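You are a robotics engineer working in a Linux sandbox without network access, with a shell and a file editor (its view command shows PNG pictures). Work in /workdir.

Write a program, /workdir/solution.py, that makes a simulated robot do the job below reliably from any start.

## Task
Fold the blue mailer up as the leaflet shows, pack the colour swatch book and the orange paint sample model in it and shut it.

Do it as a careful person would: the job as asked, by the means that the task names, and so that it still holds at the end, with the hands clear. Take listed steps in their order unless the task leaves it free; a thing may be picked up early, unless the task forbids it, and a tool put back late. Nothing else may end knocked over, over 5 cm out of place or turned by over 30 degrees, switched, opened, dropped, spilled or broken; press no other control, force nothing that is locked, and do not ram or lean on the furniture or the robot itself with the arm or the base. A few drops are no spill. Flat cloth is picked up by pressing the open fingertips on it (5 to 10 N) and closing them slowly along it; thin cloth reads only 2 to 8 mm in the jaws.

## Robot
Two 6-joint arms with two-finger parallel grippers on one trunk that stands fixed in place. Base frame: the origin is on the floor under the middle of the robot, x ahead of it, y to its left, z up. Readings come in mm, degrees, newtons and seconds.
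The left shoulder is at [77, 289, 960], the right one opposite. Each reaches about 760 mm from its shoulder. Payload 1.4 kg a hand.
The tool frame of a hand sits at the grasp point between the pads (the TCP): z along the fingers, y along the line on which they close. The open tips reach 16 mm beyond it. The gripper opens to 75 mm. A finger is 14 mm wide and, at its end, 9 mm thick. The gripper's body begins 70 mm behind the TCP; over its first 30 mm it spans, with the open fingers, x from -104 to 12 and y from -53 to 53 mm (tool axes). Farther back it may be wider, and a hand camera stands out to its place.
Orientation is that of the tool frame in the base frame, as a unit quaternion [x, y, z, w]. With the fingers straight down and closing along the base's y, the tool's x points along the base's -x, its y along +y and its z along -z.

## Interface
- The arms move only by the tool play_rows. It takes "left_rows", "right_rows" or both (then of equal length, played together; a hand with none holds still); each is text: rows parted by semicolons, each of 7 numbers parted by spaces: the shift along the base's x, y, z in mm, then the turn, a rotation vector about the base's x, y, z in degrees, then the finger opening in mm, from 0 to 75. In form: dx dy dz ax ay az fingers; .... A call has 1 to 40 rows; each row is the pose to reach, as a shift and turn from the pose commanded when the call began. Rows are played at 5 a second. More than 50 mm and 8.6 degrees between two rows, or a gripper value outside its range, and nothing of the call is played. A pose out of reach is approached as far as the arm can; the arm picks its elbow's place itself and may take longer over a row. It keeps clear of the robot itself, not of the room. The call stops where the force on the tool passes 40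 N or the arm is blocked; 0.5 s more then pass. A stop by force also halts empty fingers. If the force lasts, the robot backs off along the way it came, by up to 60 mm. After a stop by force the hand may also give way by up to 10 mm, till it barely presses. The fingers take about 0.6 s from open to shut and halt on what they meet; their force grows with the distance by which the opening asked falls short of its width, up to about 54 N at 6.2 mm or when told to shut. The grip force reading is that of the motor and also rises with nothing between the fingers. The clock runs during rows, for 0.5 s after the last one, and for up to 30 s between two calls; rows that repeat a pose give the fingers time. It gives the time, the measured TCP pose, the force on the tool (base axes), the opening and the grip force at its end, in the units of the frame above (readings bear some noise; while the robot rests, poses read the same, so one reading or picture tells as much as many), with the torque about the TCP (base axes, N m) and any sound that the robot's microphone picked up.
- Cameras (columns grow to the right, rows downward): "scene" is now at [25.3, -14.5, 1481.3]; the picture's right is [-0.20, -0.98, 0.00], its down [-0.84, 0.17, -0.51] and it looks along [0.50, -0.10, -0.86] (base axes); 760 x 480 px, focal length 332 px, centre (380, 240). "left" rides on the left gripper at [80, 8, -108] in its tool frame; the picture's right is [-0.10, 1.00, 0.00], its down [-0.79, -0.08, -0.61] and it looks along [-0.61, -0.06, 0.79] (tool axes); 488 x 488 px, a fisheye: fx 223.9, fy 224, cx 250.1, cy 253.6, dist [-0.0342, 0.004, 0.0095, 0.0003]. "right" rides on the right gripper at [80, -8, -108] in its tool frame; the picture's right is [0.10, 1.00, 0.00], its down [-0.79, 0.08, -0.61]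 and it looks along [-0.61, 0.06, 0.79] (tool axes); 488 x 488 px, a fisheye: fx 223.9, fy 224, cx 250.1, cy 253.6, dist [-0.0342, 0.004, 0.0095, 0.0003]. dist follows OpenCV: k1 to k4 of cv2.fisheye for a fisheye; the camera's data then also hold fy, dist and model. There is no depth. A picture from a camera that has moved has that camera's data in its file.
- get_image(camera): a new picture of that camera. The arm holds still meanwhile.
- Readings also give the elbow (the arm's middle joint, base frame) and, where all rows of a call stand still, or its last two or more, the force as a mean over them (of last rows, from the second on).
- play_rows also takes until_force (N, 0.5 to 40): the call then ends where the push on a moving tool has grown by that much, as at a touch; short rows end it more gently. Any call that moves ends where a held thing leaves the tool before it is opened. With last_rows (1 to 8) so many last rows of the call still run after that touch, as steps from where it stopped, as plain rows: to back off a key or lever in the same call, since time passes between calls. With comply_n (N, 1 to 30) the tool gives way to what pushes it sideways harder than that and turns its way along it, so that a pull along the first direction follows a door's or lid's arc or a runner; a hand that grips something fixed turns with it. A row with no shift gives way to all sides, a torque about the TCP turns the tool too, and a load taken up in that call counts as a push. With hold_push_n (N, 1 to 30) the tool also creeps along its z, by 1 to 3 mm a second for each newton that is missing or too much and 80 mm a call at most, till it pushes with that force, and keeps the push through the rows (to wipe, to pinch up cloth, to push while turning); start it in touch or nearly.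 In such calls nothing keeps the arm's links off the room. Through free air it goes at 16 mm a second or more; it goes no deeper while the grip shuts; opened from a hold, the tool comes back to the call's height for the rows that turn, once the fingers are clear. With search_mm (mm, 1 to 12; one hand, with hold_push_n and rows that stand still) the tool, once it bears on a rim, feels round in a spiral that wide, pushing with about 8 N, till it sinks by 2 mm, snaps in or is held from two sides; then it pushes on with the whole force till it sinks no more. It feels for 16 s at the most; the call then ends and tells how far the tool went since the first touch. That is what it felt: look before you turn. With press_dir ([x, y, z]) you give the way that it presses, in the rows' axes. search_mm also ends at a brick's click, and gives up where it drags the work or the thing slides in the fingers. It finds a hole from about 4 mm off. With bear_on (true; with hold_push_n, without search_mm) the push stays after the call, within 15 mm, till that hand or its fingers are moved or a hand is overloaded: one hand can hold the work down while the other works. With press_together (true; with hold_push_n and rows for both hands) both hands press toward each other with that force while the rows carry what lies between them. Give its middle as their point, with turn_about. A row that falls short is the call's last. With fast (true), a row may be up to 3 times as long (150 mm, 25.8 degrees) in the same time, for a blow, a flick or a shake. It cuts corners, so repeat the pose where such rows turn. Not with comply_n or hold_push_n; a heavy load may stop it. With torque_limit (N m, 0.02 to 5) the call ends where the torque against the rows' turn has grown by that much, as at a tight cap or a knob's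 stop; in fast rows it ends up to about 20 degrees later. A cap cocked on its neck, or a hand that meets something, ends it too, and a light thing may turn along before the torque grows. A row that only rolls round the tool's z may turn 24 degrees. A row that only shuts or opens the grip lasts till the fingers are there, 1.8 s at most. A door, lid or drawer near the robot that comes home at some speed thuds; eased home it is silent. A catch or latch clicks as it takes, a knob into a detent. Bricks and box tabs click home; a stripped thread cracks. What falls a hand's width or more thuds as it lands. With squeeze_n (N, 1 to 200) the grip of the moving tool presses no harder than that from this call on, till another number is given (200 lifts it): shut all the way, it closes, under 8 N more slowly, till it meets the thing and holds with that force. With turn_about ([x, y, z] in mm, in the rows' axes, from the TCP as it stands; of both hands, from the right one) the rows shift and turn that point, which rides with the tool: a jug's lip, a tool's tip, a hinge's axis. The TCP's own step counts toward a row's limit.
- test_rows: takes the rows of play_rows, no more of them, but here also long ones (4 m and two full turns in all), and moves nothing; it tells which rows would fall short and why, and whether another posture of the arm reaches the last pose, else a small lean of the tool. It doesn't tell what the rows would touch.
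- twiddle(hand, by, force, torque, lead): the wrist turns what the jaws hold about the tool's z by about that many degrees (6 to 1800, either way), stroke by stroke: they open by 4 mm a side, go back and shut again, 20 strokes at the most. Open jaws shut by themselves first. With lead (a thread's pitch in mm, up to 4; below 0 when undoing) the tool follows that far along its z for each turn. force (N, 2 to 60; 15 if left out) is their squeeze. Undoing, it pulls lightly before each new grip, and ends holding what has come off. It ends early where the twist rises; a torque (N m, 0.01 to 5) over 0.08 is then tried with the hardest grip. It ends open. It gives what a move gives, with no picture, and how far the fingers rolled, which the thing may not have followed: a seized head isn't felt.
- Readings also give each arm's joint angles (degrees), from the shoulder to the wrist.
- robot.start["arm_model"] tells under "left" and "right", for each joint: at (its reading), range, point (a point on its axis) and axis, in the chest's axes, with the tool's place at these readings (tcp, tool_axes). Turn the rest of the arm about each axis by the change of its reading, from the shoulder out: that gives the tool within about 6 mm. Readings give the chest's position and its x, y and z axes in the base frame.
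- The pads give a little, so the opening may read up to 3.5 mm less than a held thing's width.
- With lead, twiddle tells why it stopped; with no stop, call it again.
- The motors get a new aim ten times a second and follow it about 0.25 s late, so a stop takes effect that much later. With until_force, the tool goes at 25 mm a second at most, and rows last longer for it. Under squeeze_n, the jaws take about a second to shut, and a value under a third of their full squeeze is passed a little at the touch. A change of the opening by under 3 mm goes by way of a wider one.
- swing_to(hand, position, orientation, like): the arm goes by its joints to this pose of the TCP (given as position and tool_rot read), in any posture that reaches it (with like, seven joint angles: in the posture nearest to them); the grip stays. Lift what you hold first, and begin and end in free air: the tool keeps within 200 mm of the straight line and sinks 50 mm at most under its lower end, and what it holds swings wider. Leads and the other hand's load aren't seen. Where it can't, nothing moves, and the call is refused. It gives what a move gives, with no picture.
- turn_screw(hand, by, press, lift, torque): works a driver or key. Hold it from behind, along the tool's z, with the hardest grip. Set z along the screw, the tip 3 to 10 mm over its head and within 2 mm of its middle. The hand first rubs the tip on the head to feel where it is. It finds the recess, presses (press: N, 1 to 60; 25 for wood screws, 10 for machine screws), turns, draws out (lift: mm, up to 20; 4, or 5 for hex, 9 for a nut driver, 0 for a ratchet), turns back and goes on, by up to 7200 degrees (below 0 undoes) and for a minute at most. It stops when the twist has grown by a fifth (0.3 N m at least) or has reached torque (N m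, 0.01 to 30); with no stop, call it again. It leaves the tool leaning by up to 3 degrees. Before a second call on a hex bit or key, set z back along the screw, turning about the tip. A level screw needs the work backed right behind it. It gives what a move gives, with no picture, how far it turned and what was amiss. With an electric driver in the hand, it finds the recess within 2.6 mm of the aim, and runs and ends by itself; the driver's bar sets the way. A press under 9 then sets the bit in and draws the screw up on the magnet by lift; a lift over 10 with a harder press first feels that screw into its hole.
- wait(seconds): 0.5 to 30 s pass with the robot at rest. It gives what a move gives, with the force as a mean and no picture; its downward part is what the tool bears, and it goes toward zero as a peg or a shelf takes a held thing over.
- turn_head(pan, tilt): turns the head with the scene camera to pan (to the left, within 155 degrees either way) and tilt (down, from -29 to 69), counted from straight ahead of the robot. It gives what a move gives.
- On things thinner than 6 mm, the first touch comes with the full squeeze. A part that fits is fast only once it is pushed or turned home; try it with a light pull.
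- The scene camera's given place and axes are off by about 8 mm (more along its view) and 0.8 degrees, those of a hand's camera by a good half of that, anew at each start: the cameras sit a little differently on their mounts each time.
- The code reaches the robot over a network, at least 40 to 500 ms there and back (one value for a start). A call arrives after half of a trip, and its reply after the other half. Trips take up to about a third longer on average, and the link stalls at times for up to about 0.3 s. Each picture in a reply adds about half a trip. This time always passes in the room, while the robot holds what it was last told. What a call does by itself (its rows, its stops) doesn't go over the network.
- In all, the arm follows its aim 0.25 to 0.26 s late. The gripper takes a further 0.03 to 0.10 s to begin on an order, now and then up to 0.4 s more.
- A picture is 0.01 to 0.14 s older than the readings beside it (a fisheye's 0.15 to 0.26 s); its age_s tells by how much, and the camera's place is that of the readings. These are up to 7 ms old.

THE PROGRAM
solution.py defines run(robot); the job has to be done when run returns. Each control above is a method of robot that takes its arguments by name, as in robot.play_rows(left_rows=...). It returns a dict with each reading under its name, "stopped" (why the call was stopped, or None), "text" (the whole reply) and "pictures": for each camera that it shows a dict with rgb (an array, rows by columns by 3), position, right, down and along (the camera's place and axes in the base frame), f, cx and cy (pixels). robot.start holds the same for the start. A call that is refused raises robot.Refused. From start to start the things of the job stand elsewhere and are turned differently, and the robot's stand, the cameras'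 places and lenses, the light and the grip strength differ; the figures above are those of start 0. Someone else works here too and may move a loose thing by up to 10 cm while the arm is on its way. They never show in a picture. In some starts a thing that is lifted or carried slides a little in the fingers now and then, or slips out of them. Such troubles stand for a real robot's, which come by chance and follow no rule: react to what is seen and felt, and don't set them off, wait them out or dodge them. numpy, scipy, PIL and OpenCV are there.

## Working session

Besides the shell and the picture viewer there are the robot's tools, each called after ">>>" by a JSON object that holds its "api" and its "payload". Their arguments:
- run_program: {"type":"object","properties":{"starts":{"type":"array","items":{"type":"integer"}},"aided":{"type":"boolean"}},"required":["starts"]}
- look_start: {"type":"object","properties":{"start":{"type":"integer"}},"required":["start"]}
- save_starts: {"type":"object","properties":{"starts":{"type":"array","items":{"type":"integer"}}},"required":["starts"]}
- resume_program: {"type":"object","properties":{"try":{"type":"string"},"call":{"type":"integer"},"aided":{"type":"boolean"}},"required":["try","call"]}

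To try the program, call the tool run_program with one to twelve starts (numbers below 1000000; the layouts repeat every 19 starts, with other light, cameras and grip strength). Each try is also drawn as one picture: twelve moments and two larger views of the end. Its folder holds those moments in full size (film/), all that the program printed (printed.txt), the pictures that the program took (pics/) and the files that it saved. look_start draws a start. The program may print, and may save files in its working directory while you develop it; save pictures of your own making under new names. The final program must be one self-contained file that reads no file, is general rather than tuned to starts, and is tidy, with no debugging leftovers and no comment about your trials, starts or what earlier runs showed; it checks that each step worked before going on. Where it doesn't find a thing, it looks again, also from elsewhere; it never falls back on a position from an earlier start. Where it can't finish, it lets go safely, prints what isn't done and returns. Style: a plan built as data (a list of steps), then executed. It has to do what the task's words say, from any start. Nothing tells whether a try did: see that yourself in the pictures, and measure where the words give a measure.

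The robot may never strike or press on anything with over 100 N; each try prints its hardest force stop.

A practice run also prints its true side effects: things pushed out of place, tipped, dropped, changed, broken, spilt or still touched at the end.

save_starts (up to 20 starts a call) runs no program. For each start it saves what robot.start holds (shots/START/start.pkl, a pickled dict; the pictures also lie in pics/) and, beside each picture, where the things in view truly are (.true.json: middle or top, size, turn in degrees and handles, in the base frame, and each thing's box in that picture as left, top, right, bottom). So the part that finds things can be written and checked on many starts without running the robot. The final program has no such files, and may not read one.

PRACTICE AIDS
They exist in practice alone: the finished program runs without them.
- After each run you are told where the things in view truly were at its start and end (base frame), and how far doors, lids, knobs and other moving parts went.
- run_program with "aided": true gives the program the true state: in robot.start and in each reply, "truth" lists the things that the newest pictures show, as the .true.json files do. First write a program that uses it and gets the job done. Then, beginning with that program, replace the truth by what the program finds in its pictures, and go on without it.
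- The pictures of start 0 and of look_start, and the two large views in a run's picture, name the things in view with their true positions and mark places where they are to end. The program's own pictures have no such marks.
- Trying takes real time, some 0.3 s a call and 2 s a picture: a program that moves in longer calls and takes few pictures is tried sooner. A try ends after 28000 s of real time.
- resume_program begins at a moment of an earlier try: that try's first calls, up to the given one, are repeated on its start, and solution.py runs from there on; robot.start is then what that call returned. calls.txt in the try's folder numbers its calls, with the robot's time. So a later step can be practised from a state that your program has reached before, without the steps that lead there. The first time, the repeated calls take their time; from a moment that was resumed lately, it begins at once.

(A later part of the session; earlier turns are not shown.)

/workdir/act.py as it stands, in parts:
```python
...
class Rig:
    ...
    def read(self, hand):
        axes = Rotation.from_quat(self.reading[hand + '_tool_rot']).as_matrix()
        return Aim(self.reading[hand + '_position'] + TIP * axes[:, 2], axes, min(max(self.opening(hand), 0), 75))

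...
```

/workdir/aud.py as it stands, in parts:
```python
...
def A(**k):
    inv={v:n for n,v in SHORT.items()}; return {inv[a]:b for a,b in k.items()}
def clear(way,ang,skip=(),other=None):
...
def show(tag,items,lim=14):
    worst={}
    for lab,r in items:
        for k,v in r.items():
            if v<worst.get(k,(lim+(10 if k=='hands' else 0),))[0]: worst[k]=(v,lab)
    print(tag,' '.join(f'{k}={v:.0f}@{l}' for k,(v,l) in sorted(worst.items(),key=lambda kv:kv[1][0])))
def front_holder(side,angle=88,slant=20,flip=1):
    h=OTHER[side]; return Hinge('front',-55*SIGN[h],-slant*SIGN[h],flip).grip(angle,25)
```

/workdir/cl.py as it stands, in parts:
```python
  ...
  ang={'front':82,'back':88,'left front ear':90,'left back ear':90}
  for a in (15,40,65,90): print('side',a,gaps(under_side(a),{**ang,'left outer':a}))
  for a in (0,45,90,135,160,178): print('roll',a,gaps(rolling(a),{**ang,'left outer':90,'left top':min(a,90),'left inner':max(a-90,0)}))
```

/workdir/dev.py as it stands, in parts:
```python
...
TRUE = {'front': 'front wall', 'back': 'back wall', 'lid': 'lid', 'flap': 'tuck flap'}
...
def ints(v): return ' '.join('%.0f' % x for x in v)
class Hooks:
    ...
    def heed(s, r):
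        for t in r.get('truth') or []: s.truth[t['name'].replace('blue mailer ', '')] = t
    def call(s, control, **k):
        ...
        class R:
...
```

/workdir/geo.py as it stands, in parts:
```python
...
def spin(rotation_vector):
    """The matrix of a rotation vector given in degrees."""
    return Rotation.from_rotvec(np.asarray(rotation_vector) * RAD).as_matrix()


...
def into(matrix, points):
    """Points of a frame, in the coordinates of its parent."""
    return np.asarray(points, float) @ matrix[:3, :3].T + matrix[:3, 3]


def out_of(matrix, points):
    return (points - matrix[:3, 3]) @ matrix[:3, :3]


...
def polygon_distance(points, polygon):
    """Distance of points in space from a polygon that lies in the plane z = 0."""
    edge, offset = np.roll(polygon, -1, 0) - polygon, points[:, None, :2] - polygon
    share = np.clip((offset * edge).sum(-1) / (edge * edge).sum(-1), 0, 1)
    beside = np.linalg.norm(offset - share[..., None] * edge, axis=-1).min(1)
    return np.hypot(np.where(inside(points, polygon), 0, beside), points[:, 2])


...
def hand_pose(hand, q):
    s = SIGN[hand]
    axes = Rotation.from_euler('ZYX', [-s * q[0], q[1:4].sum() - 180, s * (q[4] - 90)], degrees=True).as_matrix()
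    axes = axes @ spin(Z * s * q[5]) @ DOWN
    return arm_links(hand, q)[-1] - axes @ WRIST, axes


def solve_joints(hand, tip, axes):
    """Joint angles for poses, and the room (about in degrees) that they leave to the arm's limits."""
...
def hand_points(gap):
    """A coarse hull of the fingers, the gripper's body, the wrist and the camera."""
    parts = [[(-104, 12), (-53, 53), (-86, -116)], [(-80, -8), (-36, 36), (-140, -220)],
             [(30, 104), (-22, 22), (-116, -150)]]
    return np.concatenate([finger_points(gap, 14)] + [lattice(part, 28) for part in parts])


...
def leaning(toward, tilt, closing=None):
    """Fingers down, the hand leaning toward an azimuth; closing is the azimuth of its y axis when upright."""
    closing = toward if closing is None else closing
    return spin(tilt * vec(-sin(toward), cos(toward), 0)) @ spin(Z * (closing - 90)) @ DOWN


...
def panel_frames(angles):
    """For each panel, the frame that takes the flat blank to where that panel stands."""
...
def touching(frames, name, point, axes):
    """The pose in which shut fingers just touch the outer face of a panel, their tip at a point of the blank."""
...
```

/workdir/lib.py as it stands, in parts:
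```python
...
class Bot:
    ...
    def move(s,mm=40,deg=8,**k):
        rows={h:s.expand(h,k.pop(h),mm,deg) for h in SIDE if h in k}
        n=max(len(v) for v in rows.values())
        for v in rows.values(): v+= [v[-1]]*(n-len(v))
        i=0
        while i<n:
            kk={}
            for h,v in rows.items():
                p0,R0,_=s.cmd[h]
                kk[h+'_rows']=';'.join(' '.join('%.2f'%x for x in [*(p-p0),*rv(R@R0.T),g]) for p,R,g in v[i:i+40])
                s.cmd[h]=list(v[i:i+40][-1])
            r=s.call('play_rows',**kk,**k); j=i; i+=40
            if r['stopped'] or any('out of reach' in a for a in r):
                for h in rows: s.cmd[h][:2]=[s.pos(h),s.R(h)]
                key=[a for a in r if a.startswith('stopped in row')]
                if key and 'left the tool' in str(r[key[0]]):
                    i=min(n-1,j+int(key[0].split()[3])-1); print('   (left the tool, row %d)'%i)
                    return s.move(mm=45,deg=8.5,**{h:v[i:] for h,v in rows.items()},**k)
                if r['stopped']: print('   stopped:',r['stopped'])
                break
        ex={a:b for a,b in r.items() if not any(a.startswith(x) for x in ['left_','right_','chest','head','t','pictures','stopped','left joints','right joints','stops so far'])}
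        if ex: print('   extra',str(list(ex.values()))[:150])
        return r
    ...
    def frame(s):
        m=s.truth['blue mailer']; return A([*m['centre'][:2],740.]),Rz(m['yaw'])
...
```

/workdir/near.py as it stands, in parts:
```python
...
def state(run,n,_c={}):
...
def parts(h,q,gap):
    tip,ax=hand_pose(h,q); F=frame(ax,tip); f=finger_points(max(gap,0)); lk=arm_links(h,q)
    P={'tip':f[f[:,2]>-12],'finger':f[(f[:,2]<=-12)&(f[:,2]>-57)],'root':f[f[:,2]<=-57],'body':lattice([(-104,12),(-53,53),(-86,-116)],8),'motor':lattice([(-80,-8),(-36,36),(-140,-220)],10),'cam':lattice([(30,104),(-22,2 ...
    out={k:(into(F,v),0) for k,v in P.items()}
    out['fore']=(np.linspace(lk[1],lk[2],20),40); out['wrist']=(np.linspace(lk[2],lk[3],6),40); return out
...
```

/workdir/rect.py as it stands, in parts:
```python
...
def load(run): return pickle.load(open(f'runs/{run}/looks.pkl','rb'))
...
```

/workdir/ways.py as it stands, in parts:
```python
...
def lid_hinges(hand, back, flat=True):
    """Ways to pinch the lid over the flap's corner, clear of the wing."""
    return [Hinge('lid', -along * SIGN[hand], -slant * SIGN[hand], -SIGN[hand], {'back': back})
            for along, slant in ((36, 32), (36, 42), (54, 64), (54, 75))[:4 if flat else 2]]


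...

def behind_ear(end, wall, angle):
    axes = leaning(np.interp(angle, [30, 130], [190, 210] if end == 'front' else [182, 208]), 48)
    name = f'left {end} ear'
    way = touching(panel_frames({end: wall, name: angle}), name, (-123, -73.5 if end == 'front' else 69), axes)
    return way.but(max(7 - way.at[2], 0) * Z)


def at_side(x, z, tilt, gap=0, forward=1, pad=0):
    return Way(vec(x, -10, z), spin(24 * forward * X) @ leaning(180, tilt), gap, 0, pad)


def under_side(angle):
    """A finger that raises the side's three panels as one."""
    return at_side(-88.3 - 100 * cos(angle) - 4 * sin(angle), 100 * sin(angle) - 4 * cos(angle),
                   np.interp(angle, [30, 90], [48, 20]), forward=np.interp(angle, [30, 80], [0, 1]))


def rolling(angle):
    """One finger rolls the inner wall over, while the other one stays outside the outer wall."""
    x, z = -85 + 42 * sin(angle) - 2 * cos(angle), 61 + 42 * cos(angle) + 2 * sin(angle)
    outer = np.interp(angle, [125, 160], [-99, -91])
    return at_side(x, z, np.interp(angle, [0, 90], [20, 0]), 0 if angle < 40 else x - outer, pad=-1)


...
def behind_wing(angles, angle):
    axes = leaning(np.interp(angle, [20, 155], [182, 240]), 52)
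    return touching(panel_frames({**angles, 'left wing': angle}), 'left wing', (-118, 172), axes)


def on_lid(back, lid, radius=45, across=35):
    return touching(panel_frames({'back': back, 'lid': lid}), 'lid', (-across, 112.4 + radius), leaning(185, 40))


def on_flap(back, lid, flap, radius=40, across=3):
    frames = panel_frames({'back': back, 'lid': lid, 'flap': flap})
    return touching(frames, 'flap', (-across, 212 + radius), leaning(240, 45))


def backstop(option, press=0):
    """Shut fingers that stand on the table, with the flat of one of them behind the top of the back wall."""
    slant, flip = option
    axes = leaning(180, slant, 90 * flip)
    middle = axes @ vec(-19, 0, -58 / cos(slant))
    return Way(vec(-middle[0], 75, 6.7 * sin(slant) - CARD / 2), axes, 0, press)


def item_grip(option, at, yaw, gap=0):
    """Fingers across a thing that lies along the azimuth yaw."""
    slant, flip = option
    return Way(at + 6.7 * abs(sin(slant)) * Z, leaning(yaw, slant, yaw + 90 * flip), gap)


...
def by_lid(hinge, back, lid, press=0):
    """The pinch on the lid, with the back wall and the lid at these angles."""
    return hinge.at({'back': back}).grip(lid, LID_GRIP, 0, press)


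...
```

```bash
cd /workdir; cat > seq.py <<'E'
"""seq.py RUN a b hand names...: per call pose, force, angles"""
from near import *
run,a,b,h=sys.argv[1],int(sys.argv[2]),int(sys.argv[3]),sys.argv[4]; inv={v:k for k,v in SHORT.items()}
L=pickle.load(open(f'runs/{run}/log.pkl','rb'))
for n in range(a,b+1):
    c,k,r=L[n-1]
    if 'left_position' not in r: print(n,c); continue
    pose,ang,hands=state(run,n); q,g=hands[h]; fr={k:pose@v for k,v in panel_frames(ang).items()}; res=[]
    for p,(pts,rad) in parts(h,q,g).items():
        for name,M in fr.items():
            d=polygon_distance(out_of(M,pts),PANELS[name].outline).min()-rad
            if d<float(os.environ.get('D',4)): res.append(f'{p}-{SHORT.get(name,name)}')
    o=OTHER[h]; from scipy.spatial import cKDTree
    hh=cKDTree(np.concatenate([v[0] for v in parts(o,*hands[o]).values()])).query(np.concatenate([v[0] for v in parts(h,q,g).values()]))[0].min()
    print(n,(list(k) or ' ')[0][0],f'[{ints(out_of(pose,hand_pose(h,q)[0]))}] op{g:.0f} F[{ints(pose[:3,:3].T@r[h+"_force"])}] hh{hh:.0f}',' '.join(f'{x}={ang[inv[x]]:.0f}' for x in sys.argv[5:]),*res,r.get('heard',''))
E
python3 seq.py 034_start29 296 307 right B lid ro rt ri; python3 seq.py 034_start28 325 339 right B lid ro rt ri
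```

```text
296 r [76 -10 94] op0 F[4 -2 -1] hh72 B=87 lid=5 ro=90 rt=29 ri=12 body-fl 
297 r [67 -7 96] op42 F[2 -2 -0] hh63 B=87 lid=5 ro=90 rt=49 ri=12 body-fl 
298 r [64 -7 86] op49 F[2 -3 1] hh62 B=87 lid=5 ro=90 rt=60 ri=12 body-fl 
299 r [67 -5 75] op54 F[-0 2 2] hh58 B=87 lid=5 ro=88 rt=76 ri=11 body-fl 
300 r [72 -6 68] op56 F[1 -1 4] hh54 B=87 lid=5 ro=86 rt=87 ri=10 body-fl 
301 get_image
302 r [69 -10 64] op56 F[-2 2 6] hh50 B=87 lid=5 ro=83 rt=91 ri=10 tip-ro tip-rt tip-ri body-fl 
303 r [72 -11 63] op53 F[-2 -2 13] hh53 B=87 lid=5 ro=81 rt=94 ri=10 tip-ro tip-rt tip-ri body-fl 
304 r [73 -11 62] op49 F[-0 -6 18] hh54 B=87 lid=5 ro=81 rt=94 ri=10 tip-ro tip-rt tip-ri body-fl 
305 r [76 -11 60] op42 F[2 -9 25] hh57 B=87 lid=5 ro=82 rt=94 ri=10 tip-ro tip-rt tip-ri 
306 r [79 -13 55] op32 F[2 -12 31] hh59 B=87 lid=5 ro=84 rt=94 ri=9 tip-ro tip-rt tip-ri finger-ro finger-rt 
307 r [78 -10 65] op22 F[-0 0 3] hh63 B=90 lid=5 ro=90 rt=90 ri=6 tip-ro tip-rt tip-ri body-fl 
325 r [74 -9 81] op50 F[0 -2 2] hh52 B=85 lid=7 ro=83 rt=72 ri=9 body-fl 
326 r [72 -10 71] op54 F[1 -1 2] hh41 B=85 lid=7 ro=84 rt=84 ri=9 body-fl 
327 r [72 -11 63] op59 F[2 -3 3] hh33 B=85 lid=7 ro=85 rt=93 ri=12 body-fl 
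328 get_image
329 r [72 -15 55] op56 F[0 -1 3] hh34 B=86 lid=7 ro=85 rt=89 ri=24 tip-ri 
330 r [70 -10 48] op54 F[-0 -1 3] hh34 B=86 lid=7 ro=85 rt=85 ri=35 tip-ri body-fl 
331 r [70 -8 41] op50 F[-1 -1 3] hh37 B=86 lid=7 ro=87 rt=88 ri=40 tip-ro tip-ri finger-ro finger-rt body-lid body-fl 
332 r [71 -7 33] op42 F[-1 -1 2] hh41 B=86 lid=7 ro=88 rt=97 ri=40 tip-ro tip-ri finger-ro finger-rt body-lid body-rw 
333 r [74 -7 29] op33 F[-2 -1 3] hh43 B=86 lid=6 ro=90 rt=98 ri=49 tip-ro tip-ri finger-ro finger-rt body-lid body-rw 
334 r [78 -7 29] op23 F[-2 -3 9] hh45 B=86 lid=6 ro=90 rt=98 ri=61 tip-rfe tip-ro tip-ri finger-rfe finger-ro finger-rt body-lid body-rw 
335 r [86 -9 27] op8 F[-2 -2 18] hh52 B=86 lid=7 ro=90 rt=70 ri=110 tip-rfe tip-ro tip-ri finger-rfe finger-ro finger-rt finger-ri body-lid body-rw 
336 r [85 -12 31] op16 F[1 0 -0] hh49 B=86 lid=6 ro=90 rt=70 ri=109 tip-ri 
337 r [84 -16 26] op9 F[-1 -0 22] hh51 B=86 lid=6 ro=90 rt=80 ri=100 tip-rfe tip-ro tip-ri finger-rfe finger-ro finger-rt finger-ri click
338 r [84 -16 26] op9 F[-0 -1 22] hh51 B=86 lid=6 ro=90 rt=80 ri=100 tip-rfe tip-ro tip-ri finger-rfe finger-ro finger-rt finger-ri 
339 r [84 -13 87] op30 F[1 0 -2] hh42 B=86 lid=6 ro=90 rt=80 ri=99 body-fl 
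```

```bash
cd /workdir; python3 - <<'E'
import re
s=open('ways.py').read()
a=s.index('def behind_ear'); b=s.index('def under_side')
s=s[:a]+'''def behind_ear(end, wall, angle):
    """A finger that folds an ear in, while the hand keeps clear of the lid's wing and of the other ear."""
    if end == 'front':
        height, axes = -78, leaning(np.interp(angle, [20, 70, 100, 144], [192, 220, 220, 208]), 52, 210)
    else:
        height, axes = 84, leaning(np.interp(angle, [0, 40, 90, 144], [195, 200, 222, 243]), 53, 183)
    name = f'left {end} ear'
    return touching(panel_frames({end: wall, name: angle}), name, (-122, height), axes)


def at_side(x, z, tilt, gap=0, forward=1, pad=0):
    return Way(vec(x, -13, z), spin(29 * forward * X) @ leaning(180, tilt), gap, 0, pad)


'''+s[b:]
s=s.replace("outer = np.interp(angle, [125, 160], [-99, -91])","outer = np.interp(angle, [115, 160], [-108, -91])")
open('ways.py','w').write(s)
E
cat > a2.py <<'E'
from aud import *
for hs in ((20,-1),(32,-1),(20,1)):
  o=front_holder(LEFT,88,*hs); print(hs)
  for B in (76,88):
    show(f'back ear B{B}',[(a,clear(behind_ear('back',B,a),A(F=88,B=B,lid=2,lbe=a,lfe=-3),('lbe','tip-B','finger-B'),o)) for a in range(-15,147,23)],20)
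    show(f'front ear B{B}',[(a,clear(behind_ear('front',88,a),A(F=88,B=B,lid=2,lbe=80,lfe=a),('lfe','tip-F','finger-F'),o)) for a in range(-15,147,23)],20)
  show('raise',[(a,clear(under_side(a),A(F=88,B=88,lid=2,lbe=88,lfe=88,lo=a),('tip-li','finger-li','root-li','tip-lt','finger-lt'),o)) for a in range(15,93,11)],20)
for hg in lid_hinges(RIGHT,94):
  o=by_lid(hg,94,-3); print(hg.along,hg.slant)
  show('up',[(a,clear(under_side(a),A(F=88,B=88,lid=5,lbe=88,lfe=88,lo=a),('tip-li','finger-li','root-li','tip-lt','finger-lt'),o)) for a in range(25,93,11)],20)
  show('roll',[(a,clear(rolling(a),A(F=88,B=88,lid=5,lbe=88,lfe=88,lo=88,lt=min(a,90),li=max(a-90,0)),('li','lt','tip-lo','finger-lo','tip-lfe','finger-lfe','tip-lbe','finger-lbe'),o)) for a in range(0,179,22)],20)
E
python3 a2.py
```

```text
(20, -1)
back ear B76 
front ear B76 root-F=12@146 body-table=13@-15
back ear B88 body-lw=16@146 body-lfe=19@146 body-F=20@146
front ear B88 root-F=12@146 body-table=13@-15 body-lw=14@146 finger-lbe=14@123 tip-lbe=15@100
raise 
(32, -1)
back ear B76 
front ear B76 root-F=12@146 body-table=13@-15
back ear B88 body-lw=16@146 body-lfe=19@146 body-F=20@146
front ear B88 root-F=12@146 body-table=13@-15 body-lw=14@146 finger-lbe=14@123 tip-lbe=15@100
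raise 
(20, 1)
back ear B76 
front ear B76 root-F=12@146 body-table=13@-15
back ear B88 body-lw=16@146 body-lfe=19@146 body-F=20@146
front ear B88 root-F=12@146 body-table=13@-15 body-lw=14@146 finger-lbe=14@123 tip-lbe=15@100
raise 
36 32
up 
roll root-lo=7@176 finger-F=8@176 body-fl=9@66 root-F=9@176 root-lfe=10@176 body-lid=12@132 body-lw=13@154 tip-base=16@176
36 42
up 
roll root-lo=7@176 finger-F=8@176 body-fl=9@66 root-F=9@176 root-lfe=10@176 body-lid=12@132 body-lw=13@154 tip-base=16@176
54 64
up 
roll root-lo=7@176 finger-F=8@176 body-fl=9@66 root-F=9@176 root-lfe=10@176 body-lid=12@132 body-lw=13@154 tip-base=16@176
54 75
up 
roll root-lo=7@176 finger-F=8@176 body-fl=9@66 root-F=9@176 root-lfe=10@176 body-lid=12@132 body-lw=13@154 tip-base=16@176
```

```bash
cd /workdir; sed -i 's/Way(vec(x, -13, z)/Way(vec(x, -12, z)/' ways.py; head -32 runs/034_start61/log.txt | cut -c1-140; python3 seq.py 034_start61 91 114 left F B lid lbe lw; grep -h "STOP\|TROUBLE" runs/034_start31/log.txt | cut -c1-160
```

```text
12 touch [-0.4 -0.9] l[-54 -82 0] F[1 1 9] op75 err[-0 -0 y-0] | 
17 squeezed 7.8 l[-55 -87 -1] F[1 0 22] op62 err[-1 -5 y1] | 
18 lift 8.5 l[-56 -75 23] F[-1 -6 20] op56 err[-1 -5 y1] | F=47
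30 squeezed 3.2 l[-53 -87 -0] F[1 1 22] op60 err[-1 -7 y1] | F=19
31 lift 8.0 l[-55 -77 21] F[-2 -6 19] op51 err[-1 -6 y1] | F=62
40 scoop 24 l[-53 -76 20] F[-1 -0 1] op40 err[-0 0 y-0] | F=26
41 pinch l[-53 -72 27] F[1 0 0] op3 err[-0 8 y-0] | F=43
45 over l[-51 -13 18] F[-2 -0 8] op2 err[1 12 y0] | F=146 lfe=-23 rfe=-23
47 look scene 0.40 
47 == front err[0 0 y0] | F=78 lfe=-10 rfe=-10
55 pinch l[-59 -50 17] F[-1 0 0] op2 err[2 2 y-2] | lfe=-2
66 press l[-33 -9 -1] F[1 -1 17] op0 err[-2 2 y2] | F=85 B=14 lid=10 lfe=-7
75 back held r[44 23 167] F[-2 2 -0] op0 err[-7 7 y6] | B=103
79 == back err[-0 0 y-0] | B=54 lid=1
84 pinch r[57 138 126] F[2 -1 1] op2 err[-0 0 y0] | 
88 back over r[50 -78 87] F[1 -1 5] op2 err[-11 3 y2] | B=140 lid=11 rbe=-8
90 == set back err[-0 -0 y-0] z1 t1 | B=80 lid=1 rbe=-1
97 pinch r[58 -53 27] F[2 -1 0] op2 err[-0 4 y0] | 
113 ear held l[-58 44 31] F[-2 -2 4] op0 err[4 1 y-1] | F=92 B=8 lbe=64 rfe=-7
118 == left back ear err[0 -0 y0] | B=23 lbe=34
132 ear held l[-55 62 31] F[-1 -1 1] op0 err[-0 1 y-1] | F=89 B=18 lbe=139
137 == left back ear err[-0 -0 y0] | lbe=82
153 ear held l[-59 -20 22] F[-1 1 -1] op0 err[0 1 y-0] | lfe=140
158 == left front ear err[-0 -0 y-0] | lfe=82
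174 side up l[-89 -11 98] F[-1 -1 -1] op0 err[0 0 y0] | lfe=89 lbe=89 lo=89 lt=4 li=4
177 == left raise err[-0 -0 y-0] | lfe=86 lbe=82 lo=47 lt=1
TROUBLE left side there is no place at which the hands reach the work ['roll_side:325', 'settle:74']
186 look scene 0.14 
186 AFTER err[-0 -0 y0] z20 t22 | F=82 B=23 lfe=82 lbe=82 lo=46 li=1 rfe=-7
187 look scene 0.14 
187 LEFT SIDE err[-0 0 y0] z20 t22 | F=82 B=23 lfe=82 lbe=82 lo=46 rfe=-7
TROUBLE left side there is no place at which the hands reach the work ['roll_side:325', 'settle:74']
91 s [-64 -316 178] op0 F[-1 1 1] hh317 F=83 B=80 lid=1 lbe=-1 lw=-0 
92 r [-203 -202 178] op0 F[-0 0 0] hh321 F=83 B=80 lid=1 lbe=-1 lw=-0 
93 r [-199 -206 179] op0 F[0 1 1] hh318 F=83 B=78 lid=2 lbe=-1 lw=-0 
94 r [-199 -206 179] op0 F[-1 -1 -1] hh385 F=83 B=78 lid=1 lbe=-1 lw=-0 
95 r [-199 -206 179] op0 F[-0 1 -0] hh208 F=83 B=78 lid=1 lbe=-1 lw=-0 
96 get_image
97 r [-199 -210 178] op0 F[-1 1 -1] hh206 F=82 B=78 lid=1 lbe=-1 lw=-0 
98 r [-273 -120 178] op0 F[0 1 -0] hh258 F=82 B=77 lid=1 lbe=-1 lw=-0 
99 r [-272 -120 178] op0 F[-0 1 -1] hh257 F=88 B=77 lid=1 lbe=-1 lw=-0 
100 l [-159 89 23] op0 F[1 -2 1] hh219 F=88 B=77 lid=1 lbe=-1 lw=-0 
101 get_image
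102 l [-125 95 6] op0 F[-1 1 1] hh193 F=88 B=77 lid=1 lbe=-1 lw=-0 
103 l [-116 62 7] op0 F[-0 4 -1] hh177 F=88 B=81 lid=1 lbe=10 lw=-0 
104 l [-118 60 13] op0 F[-0 3 -1] hh176 F=92 B=81 lid=1 lbe=7 lw=-0 tip-lbe finger-lbe 
105 l [-119 59 16] op0 F[1 5 -0] hh175 F=95 B=81 lid=1 lbe=7 lw=-0 tip-lbe finger-lbe 
106 l [-117 57 17] op0 F[-1 7 -0] hh167 F=96 B=82 lid=1 lbe=8 lw=-0 tip-lbe finger-lbe 
107 l [-116 56 17] op0 F[-5 9 -1] hh162 F=97 B=84 lid=1 lbe=9 lw=-0 tip-lbe finger-lbe 
108 l [-116 55 14] op0 F[-8 9 1] hh153 F=97 B=86 lid=1 lbe=12 lw=-0 tip-lbe finger-lbe 
109 l [-74 -29 15] op0 F[0 1 -1] hh119 F=93 B=85 lid=1 lbe=75 lw=-0 
110 l [-74 -4 23] op0 F[-1 -2 0] hh113 F=94 B=61 lid=1 lbe=68 lw=-0 
111 l [-69 13 26] op0 F[-2 -3 2] hh99 F=92 B=44 lid=1 lbe=61 lw=-0 
112 l [-64 41 31] op0 F[-2 -3 3] hh93 F=92 B=10 lid=1 lbe=63 lw=-0 
113 s [-63 43 31] op0 F[-1 -2 3] hh92 F=92 B=8 lid=1 lbe=64 lw=-0 
114 l [-73 35 24] op0 F[-1 -3 3] hh107 F=92 B=17 lid=1 lbe=50 lw=-0 
42 STOP stopped in row 2 (left hand): the force on the tool passed its limit at 45 
TROUBLE front stopped in row 2 (left hand): the force on the tool passed i ['fold_front:227', 'take:169']
292 STOP stopped in row 6 (left hand): the force on the tool passed its limit at 40 
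TROUBLE right raise stopped in row 6 (left hand): the force on the tool passed i ['raise_side:306', 'lean_out:277']
```

```bash
cd /workdir; python3 - <<'E'
import pickle
from dev import *
for st,a,b in ((61,99,110),(19,99,104),(24,99,104)):
  L=pickle.load(open(f'runs/034_start{st}/log.pkl','rb')); T={}
  for i,(c,k,r) in enumerate(L[:b]):
    for t in r.get('truth') or []: T[t['name'].replace('blue mailer ','')]=t
    if i+1>=a and c=='play_rows': print(st,i+1,[T[TRUE[n]]['now'] for n in ('front','back','left back ear','left outer','left top','left inner')],T['blue mailer']['centre'],T['blue mailer']['tilt'],T['left inner wall']['centre'][2],T['left back ear']['centre'][2])
E
python3 seq.py 034_start31 36 43 left F; python3 seq.py 034_start31 288 292 left F ro rt; python3 seq.py 034_start19 99 106 left F B lbe
```

```text
61 99 [87.6, 77.4, -1.0, 0.1, -0.0, 0.0] [470.0, 172.0, 742.0] 0 742.0 770.0
61 100 [87.6, 77.4, -1.0, 0.1, 0.1, 0.0] [470.0, 172.0, 742.0] 0 742.0 770.0
61 102 [87.6, 77.4, -1.0, 0.1, 0.1, 0.0] [470.0, 172.0, 742.0] 0 742.0 770.0
61 103 [87.7, 81.2, 10.1, 0.1, 0.1, 0.0] [470.0, 172.0, 742.0] 0 742.0 771.0
61 104 [92.5, 81.2, 7.1, 0.5, 0.1, 0.0] [468.0, 172.0, 746.0] 5 747.0 780.0
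61 105 [94.9, 81.3, 7.1, 0.7, 0.1, 0.0] [466.0, 172.0, 748.0] 8 750.0 785.0
61 106 [96.0, 82.4, 8.2, 2.3, 0.1, 0.0] [463.0, 173.0, 749.0] 9 753.0 786.0
61 107 [97.0, 84.0, 8.9, 3.0, 0.1, 0.0] [458.0, 170.0, 749.0] 9 754.0 786.0
61 108 [96.7, 85.6, 11.7, 3.7, 0.1, 0.0] [450.0, 164.0, 747.0] 6 753.0 781.0
61 109 [93.4, 84.7, 75.1, 0.8, 0.1, 0.0] [447.0, 158.0, 741.0] 0 743.0 772.0
61 110 [93.5, 60.6, 68.5, 0.7, 0.1, 0.0] [454.0, 158.0, 741.0] 0 743.0 777.0
19 99 [88.6, 78.2, -1.3, 0.4, 0.1, 0.0] [501.0, 113.0, 742.0] 0 742.0 770.0
19 100 [89.3, 83.3, 8.1, 0.4, 0.1, 0.0] [501.0, 113.0, 742.0] 1 743.0 772.0
19 101 [93.5, 86.1, 12.3, 0.4, 0.1, 0.0] [500.0, 113.0, 746.0] 5 747.0 779.0
19 102 [94.4, 87.9, 22.8, 0.5, 0.1, 0.0] [499.0, 113.0, 747.0] 6 748.0 781.0
19 103 [95.3, 88.6, 48.6, 0.5, 0.1, 0.0] [497.0, 113.0, 748.0] 7 749.0 782.0
19 104 [90.2, 88.9, 78.6, 0.5, 0.1, 0.0] [498.0, 113.0, 743.0] 2 744.0 774.0
24 99 [88.0, 78.7, -1.1, 0.8, 0.0, 0.0] [469.0, 95.0, 742.0] 0 743.0 770.0
24 100 [88.8, 80.4, 9.2, 0.8, 0.0, 0.0] [469.0, 95.0, 742.0] 1 744.0 772.0
24 101 [90.6, 83.0, 14.7, 0.8, 0.0, 0.0] [469.0, 95.0, 744.0] 3 745.0 776.0
24 102 [92.7, 85.1, 23.8, 0.8, 0.0, 0.0] [468.0, 95.0, 746.0] 5 747.0 779.0
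24 103 [93.3, 85.1, 42.5, 0.8, 0.0, 0.0] [467.0, 95.0, 746.0] 5 748.0 780.0
24 104 [93.2, 85.1, 64.5, 0.8, 0.0, 0.0] [467.0, 95.0, 746.0] 5 747.0 780.0
36 get_image
37 l [-53 -112 46] op40 F[-1 1 3] hh545 F=18 
38 get_image
39 l [-54 -111 31] op40 F[-1 -0 2] hh549 F=18 
40 l [-54 -109 23] op40 F[0 -1 1] hh551 F=18 
41 l [-54 -104 21] op40 F[-3 -9 10] hh555 F=18 
42 l [-54 -104 22] op40 F[0 -1 1] hh556 F=18 
43 get_image
288 r [-54 -52 26] op2 F[-0 0 12] hh246 F=88 ro=0 rt=1 tip-F finger-F 
289 get_image
290 l [-55 -51 29] op2 F[-1 -0 -1] hh260 F=88 ro=0 rt=1 tip-F finger-F 
291 r [-55 -51 30] op2 F[-0 0 -1] hh223 F=88 ro=2 rt=1 tip-F finger-F 
292 l [-55 -51 27] op2 F[-1 0 0] hh208 F=90 ro=14 rt=9 tip-F finger-F 
99 l [-119 80 15] op0 F[-1 1 -0] hh184 F=89 B=78 lbe=-1 
100 l [-123 61 11] op0 F[-0 5 -2] hh181 F=89 B=83 lbe=8 
101 l [-124 55 15] op0 F[-0 3 -1] hh179 F=94 B=86 lbe=12 tip-lbe 
102 l [-122 50 16] op0 F[0 2 0] hh173 F=94 B=88 lbe=23 
103 l [-116 40 16] op0 F[-1 2 0] hh166 F=95 B=89 lbe=49 
104 l [-108 16 18] op0 F[-2 2 1] hh155 F=90 B=89 lbe=79 
105 l [-98 14 21] op0 F[-1 1 -2] hh142 F=89 B=87 lbe=91 
106 l [-91 14 20] op0 F[-1 2 -1] hh134 F=90 B=87 lbe=98 
```

```bash
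cd /workdir; python3 - <<'E'
import pickle
from dev import *
L=pickle.load(open(f'runs/034_start31/log.pkl','rb'))
for n in (40,41,42,290,292):
    c,k,r=L[n-1]; R=Rotation.from_quat(r['left_tool_rot']).as_matrix(); tip=r['left_position']+16*R[:,2]
    q,room=solve_joints(LEFT,tip,R); H=into(frame(R,tip),hand_points(40)); print(n,np.round(r['left_joint angles']),room.round(),tip.round(),'wrist',(tip+R@WRIST).round(),'cam',(tip+R@vec(80,8,-124)).round(),'low',H[H[:,2].argmin()].round(),r['left_force'],r['left_elbow']); 
    if n in(42,292): print(k,r['stopped'])
E
```

```text
40 [  8.  26.   0. 172. -68.  78. -76.] 3.0 [369. 259. 770.] wrist [233. 276. 898.] cam [298. 375. 828.] low [355. 263. 752.] [-0.6, -0.2, 1.4] [195.8, 281.3, 1197.4]
41 [  7.  27.   0. 171. -67.  76. -77.] 4.0 [374. 261. 768.] wrist [238. 280. 896.] cam [303. 378. 825.] low [359. 264. 750.] [-9.4, 0.1, 9.8] [195.5, 281.4, 1198.2]
42 [  6.  26.   0. 170. -66.  74. -77.] 5.0 [374. 261. 769.] wrist [240. 283. 897.] cam [305. 379. 824.] low [360. 264. 751.] [-0.7, -0.3, 0.6] [194.6, 287.2, 1196.9]
{'left_rows': '9.18 2.42 -1.08 0.29 -0.06 0.18 40.00;18.35 4.84 -2.16 0.57 -0.11 0.36 40.00'} stopped in row 2 (left hand): the force on the tool passed its limit at 45 N (the readings are from after the stop); the commanded pose is now the measured one
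290 [  7.  16.   0. 119.  42.  71. -87.] 31.0 [378. 240. 825.] wrist [ 370.  260. 1011.] cam [391. 356. 916.] low [356. 249. 822.] [-0.3, 1.2, -1.3] [150.2, 287.3, 1212.9]
292 [  7.  23.   0. 124.  29.  71. -87.] 31.0 [377. 241. 768.] wrist [370. 261. 954.] cam [390. 357. 858.] low [355. 249. 764.] [0.2, 0.5, 0.3] [185.8, 286.0, 1202.9]
{'left_rows': '-7.76 2.35 -23.42 0.68 1.78 0.06 0.00;-8.12 2.40 -39.33 0.68 1.75 0.06 0.00;-8.43 2.43 -55.21 0.68 1.72 0.06 0.00;-8.70 2.47 -71.08 0.67 1.69 0.06 0.00;-23.24 6.70 -82.02 1.85 4.66 0.15 0.00;-23.24 6.70 -82.02 1.85 4.66 0.15 0.00'} stopped in row 6 (left hand): the force on the tool passed its limit at 40 N (the readings are from after the stop); the commanded pose is now the measured one
```

```bash
cd /workdir; cat > a3.py <<'E'
from aud import *
BOX=dict(F=89,B=88,lfe=89,lbe=89,lo=90,lt=85,li=95,rfe=89,rbe=89,ro=90,rt=85,ri=95)
def S(**k): return A(**{**BOX,**k})
for sl in (-30,-20,-10,0,10,20,30):
    show(f'item {sl}',[(g,clear(item_grip((sl,1),vec(0,-3,5.3),0,g),S(lid=2),('tip-base','finger-base'))) for g in (36,46)],10)
print('wing')
for hg in lid_hinges(RIGHT,88,False):
    o=by_lid(hg,88,0)
    show(f'holder {hg.slant}',[(w,clear(o.but(gap=g,back=b),S(rw=w),('lid','fl'))) for w in (0,80,95,105) for g,b in ((0,0),(30,0),(44,50))])
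    show('wing',[(a,clear(behind_wing(S(),a),S(lw=a,rw=90),('tip-lw','finger-lw'),o)) for a in range(-20,156,25)])
print('flap')
for lid in (30,50,70,88): show(f'on_lid {lid}',[(lid,clear(on_lid(88,lid),S(lid=lid,lw=88,rw=88),('tip-lid','finger-lid')))])
o=on_lid(88,88)
show('crease',[(a,clear(on_flap(88,np.interp(a,[40,78],[88,81]),a,across=30).on(RIGHT),S(lid=np.interp(a,[40,78],[88,81]),fl=a,lw=90,rw=90),('tip-fl','finger-fl'),o)) for a in range(-15,79,13)])
for opt in itertools.product((10,20,30),(1,-1)):
    o=backstop(opt); show(f'back {opt}',[(l,clear(o,S(lid=l,fl=100,lw=90,rw=90),('tip-table',))) for l in (45,63)])
    show('   tuck',[((l,a),clear(on_flap(90,l,a,r).on(RIGHT),S(lid=l,fl=a,lw=90,rw=90),('tip-fl','finger-fl'),o)) for l,a,r in ((52,30,40),(50,70,40),(48,100,40),(48,116,40),(55,114,37),(63,114,37),(63,100,30))])
show('shut',[(l,clear(on_lid(90,l,80,0).on(RIGHT),S(lid=l,fl=100,lw=90,rw=90),('tip-lid','finger-lid'))) for l in (55,70,90)])
E
python3 a3.py; grep -o "mailer [a-z ]* turns from[^;]*" /dev/null; python3 - <<'E'
import json
T=json.load(open('/workdir/shots/4/pics/000_scene.true.json'))
for t in T['things']:
    if any(k in t['name'] for k in ('tuck','inside','book','model','lid','tray')): print(t)
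print([k for k in T if k!='things'])
E
```

```text
item -30 body-lid=4@36 body-fl=4@36 root-F=7@46 finger-F=7@46 body-lw=9@36
item -20 body-lid=4@36 root-F=7@46 finger-F=7@46 body-fl=9@36 body-rw=9@36
item -10 body-lid=4@36 body-rw=4@36 finger-F=7@46 root-F=8@46
item 0 body-lid=4@36 body-rw=4@36 finger-F=7@46 root-F=8@46
item 10 body-rw=4@36 body-lid=4@36 root-F=7@46 finger-F=7@46
item 20 root-rt=2@36 root-ri=2@36 body-rw=4@36 body-lid=4@36 body-ro=6@36 body-rt=6@36 root-rfe=6@46 root-rbe=6@46 root-F=7@46 root-ro=7@36 finger-F=7@46 body-ri=7@36 body-rbe=8@36 body-rfe=8@36 body-F=9@36 body-B=9@36
item 30 root-rbe=0@36 root-rfe=0@36 root-ri=0@36 body-rbe=1@36 body-rfe=1@36 root-ro=1@36 body-rt=2@36 body-ri=2@36 body-ro=2@36 root-rt=3@36 body-lid=4@36 body-rw=4@36 body-F=4@36 body-B=4@36 root-F=6@46 finger-F=7@46
wing
holder 32 
wing 
holder 42 
wing 
flap
on_lid 30 finger-lw=11@30
on_lid 50 
on_lid 70 
on_lid 88 
crease tip-F=8@76 finger-F=10@76
back (10, 1) body-lid=0@45 root-B=2@45 root-lid=2@45 finger-lid=2@45 finger-B=2@45 body-rw=6@45
   tuck tip-F=10@(63, 114) finger-lid=12@(63, 114) finger-F=14@(63, 114)
back (10, -1) body-lid=0@45 body-lw=0@45 root-B=2@45 root-lid=2@45 finger-B=2@45 finger-lid=5@45 body-lt=5@45 body-lo=5@45 body-li=6@45 body-B=7@45 body-lbe=7@45
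   tuck tip-F=10@(63, 114) finger-lid=12@(63, 114) finger-F=14@(63, 114)
back (20, 1) body-lid=0@45 root-B=2@45 root-lid=2@45 finger-B=2@45 finger-lid=2@45
   tuck tip-F=10@(63, 114) finger-lid=12@(63, 114) finger-F=14@(63, 114)
back (20, -1) body-lid=0@45 body-lo=0@45 body-lw=0@45 body-li=1@45 body-B=1@45 body-lbe=2@45 root-B=2@45 body-lt=2@45 root-lid=2@45 finger-B=2@45 motor-lid=4@45 motor-lw=4@45 finger-lid=5@45
   tuck tip-F=10@(63, 114) finger-lid=12@(63, 114) finger-F=14@(63, 114)
back (30, 1) body-lid=0@63 root-B=2@45 root-lid=2@45 finger-lid=2@45 finger-B=2@45 body-B=10@45 cam-lo=12@45 cam-lid=13@45 cam-lw=13@45 cam-lt=13@45
   tuck tip-F=10@(63, 114) finger-lid=12@(63, 114) finger-F=14@(63, 114)
back (30, -1) body-lid=0@45 body-B=0@45 body-lw=0@63 body-lbe=0@45 motor-lw=0@45 motor-lid=0@63 body-li=0@45 body-lo=1@45 root-B=2@45 root-lid=2@45 finger-B=2@45 body-lt=3@45 motor-B=3@45 motor-lt=4@45 motor-li=4@45 finger-lid=7@45 motor-lbe=8@45 motor-lo=11@45
   tuck tip-F=10@(63, 114) finger-lid=12@(63, 114) finger-F=14@(63, 114)
shut finger-fl=8@55 tip-fl=9@55
{'name': 'colour swatch book', 'centre': [567.0, -295.0, 752.0], 'size': [115.0, 36.0, 16.0], 'yaw': -179.0, 'tilt': 0, 'foot_top_z': [744.0, 760.0], 'box': [459, 182, 484, 222]}
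{'name': 'blue mailer inside', 'top': [456.0, 180.0, 743.0], 'size': [132.0, 76.0], 'yaw': -66.0}
{'name': 'orange paint sample model', 'centre': [562.0, -219.0, 753.0], 'size': [100.0, 42.0, 19.0], 'yaw': -174.0, 'tilt': 0, 'foot_top_z': [744.0, 763.0], 'box': [431, 191, 454, 223]}
['time_s']
```

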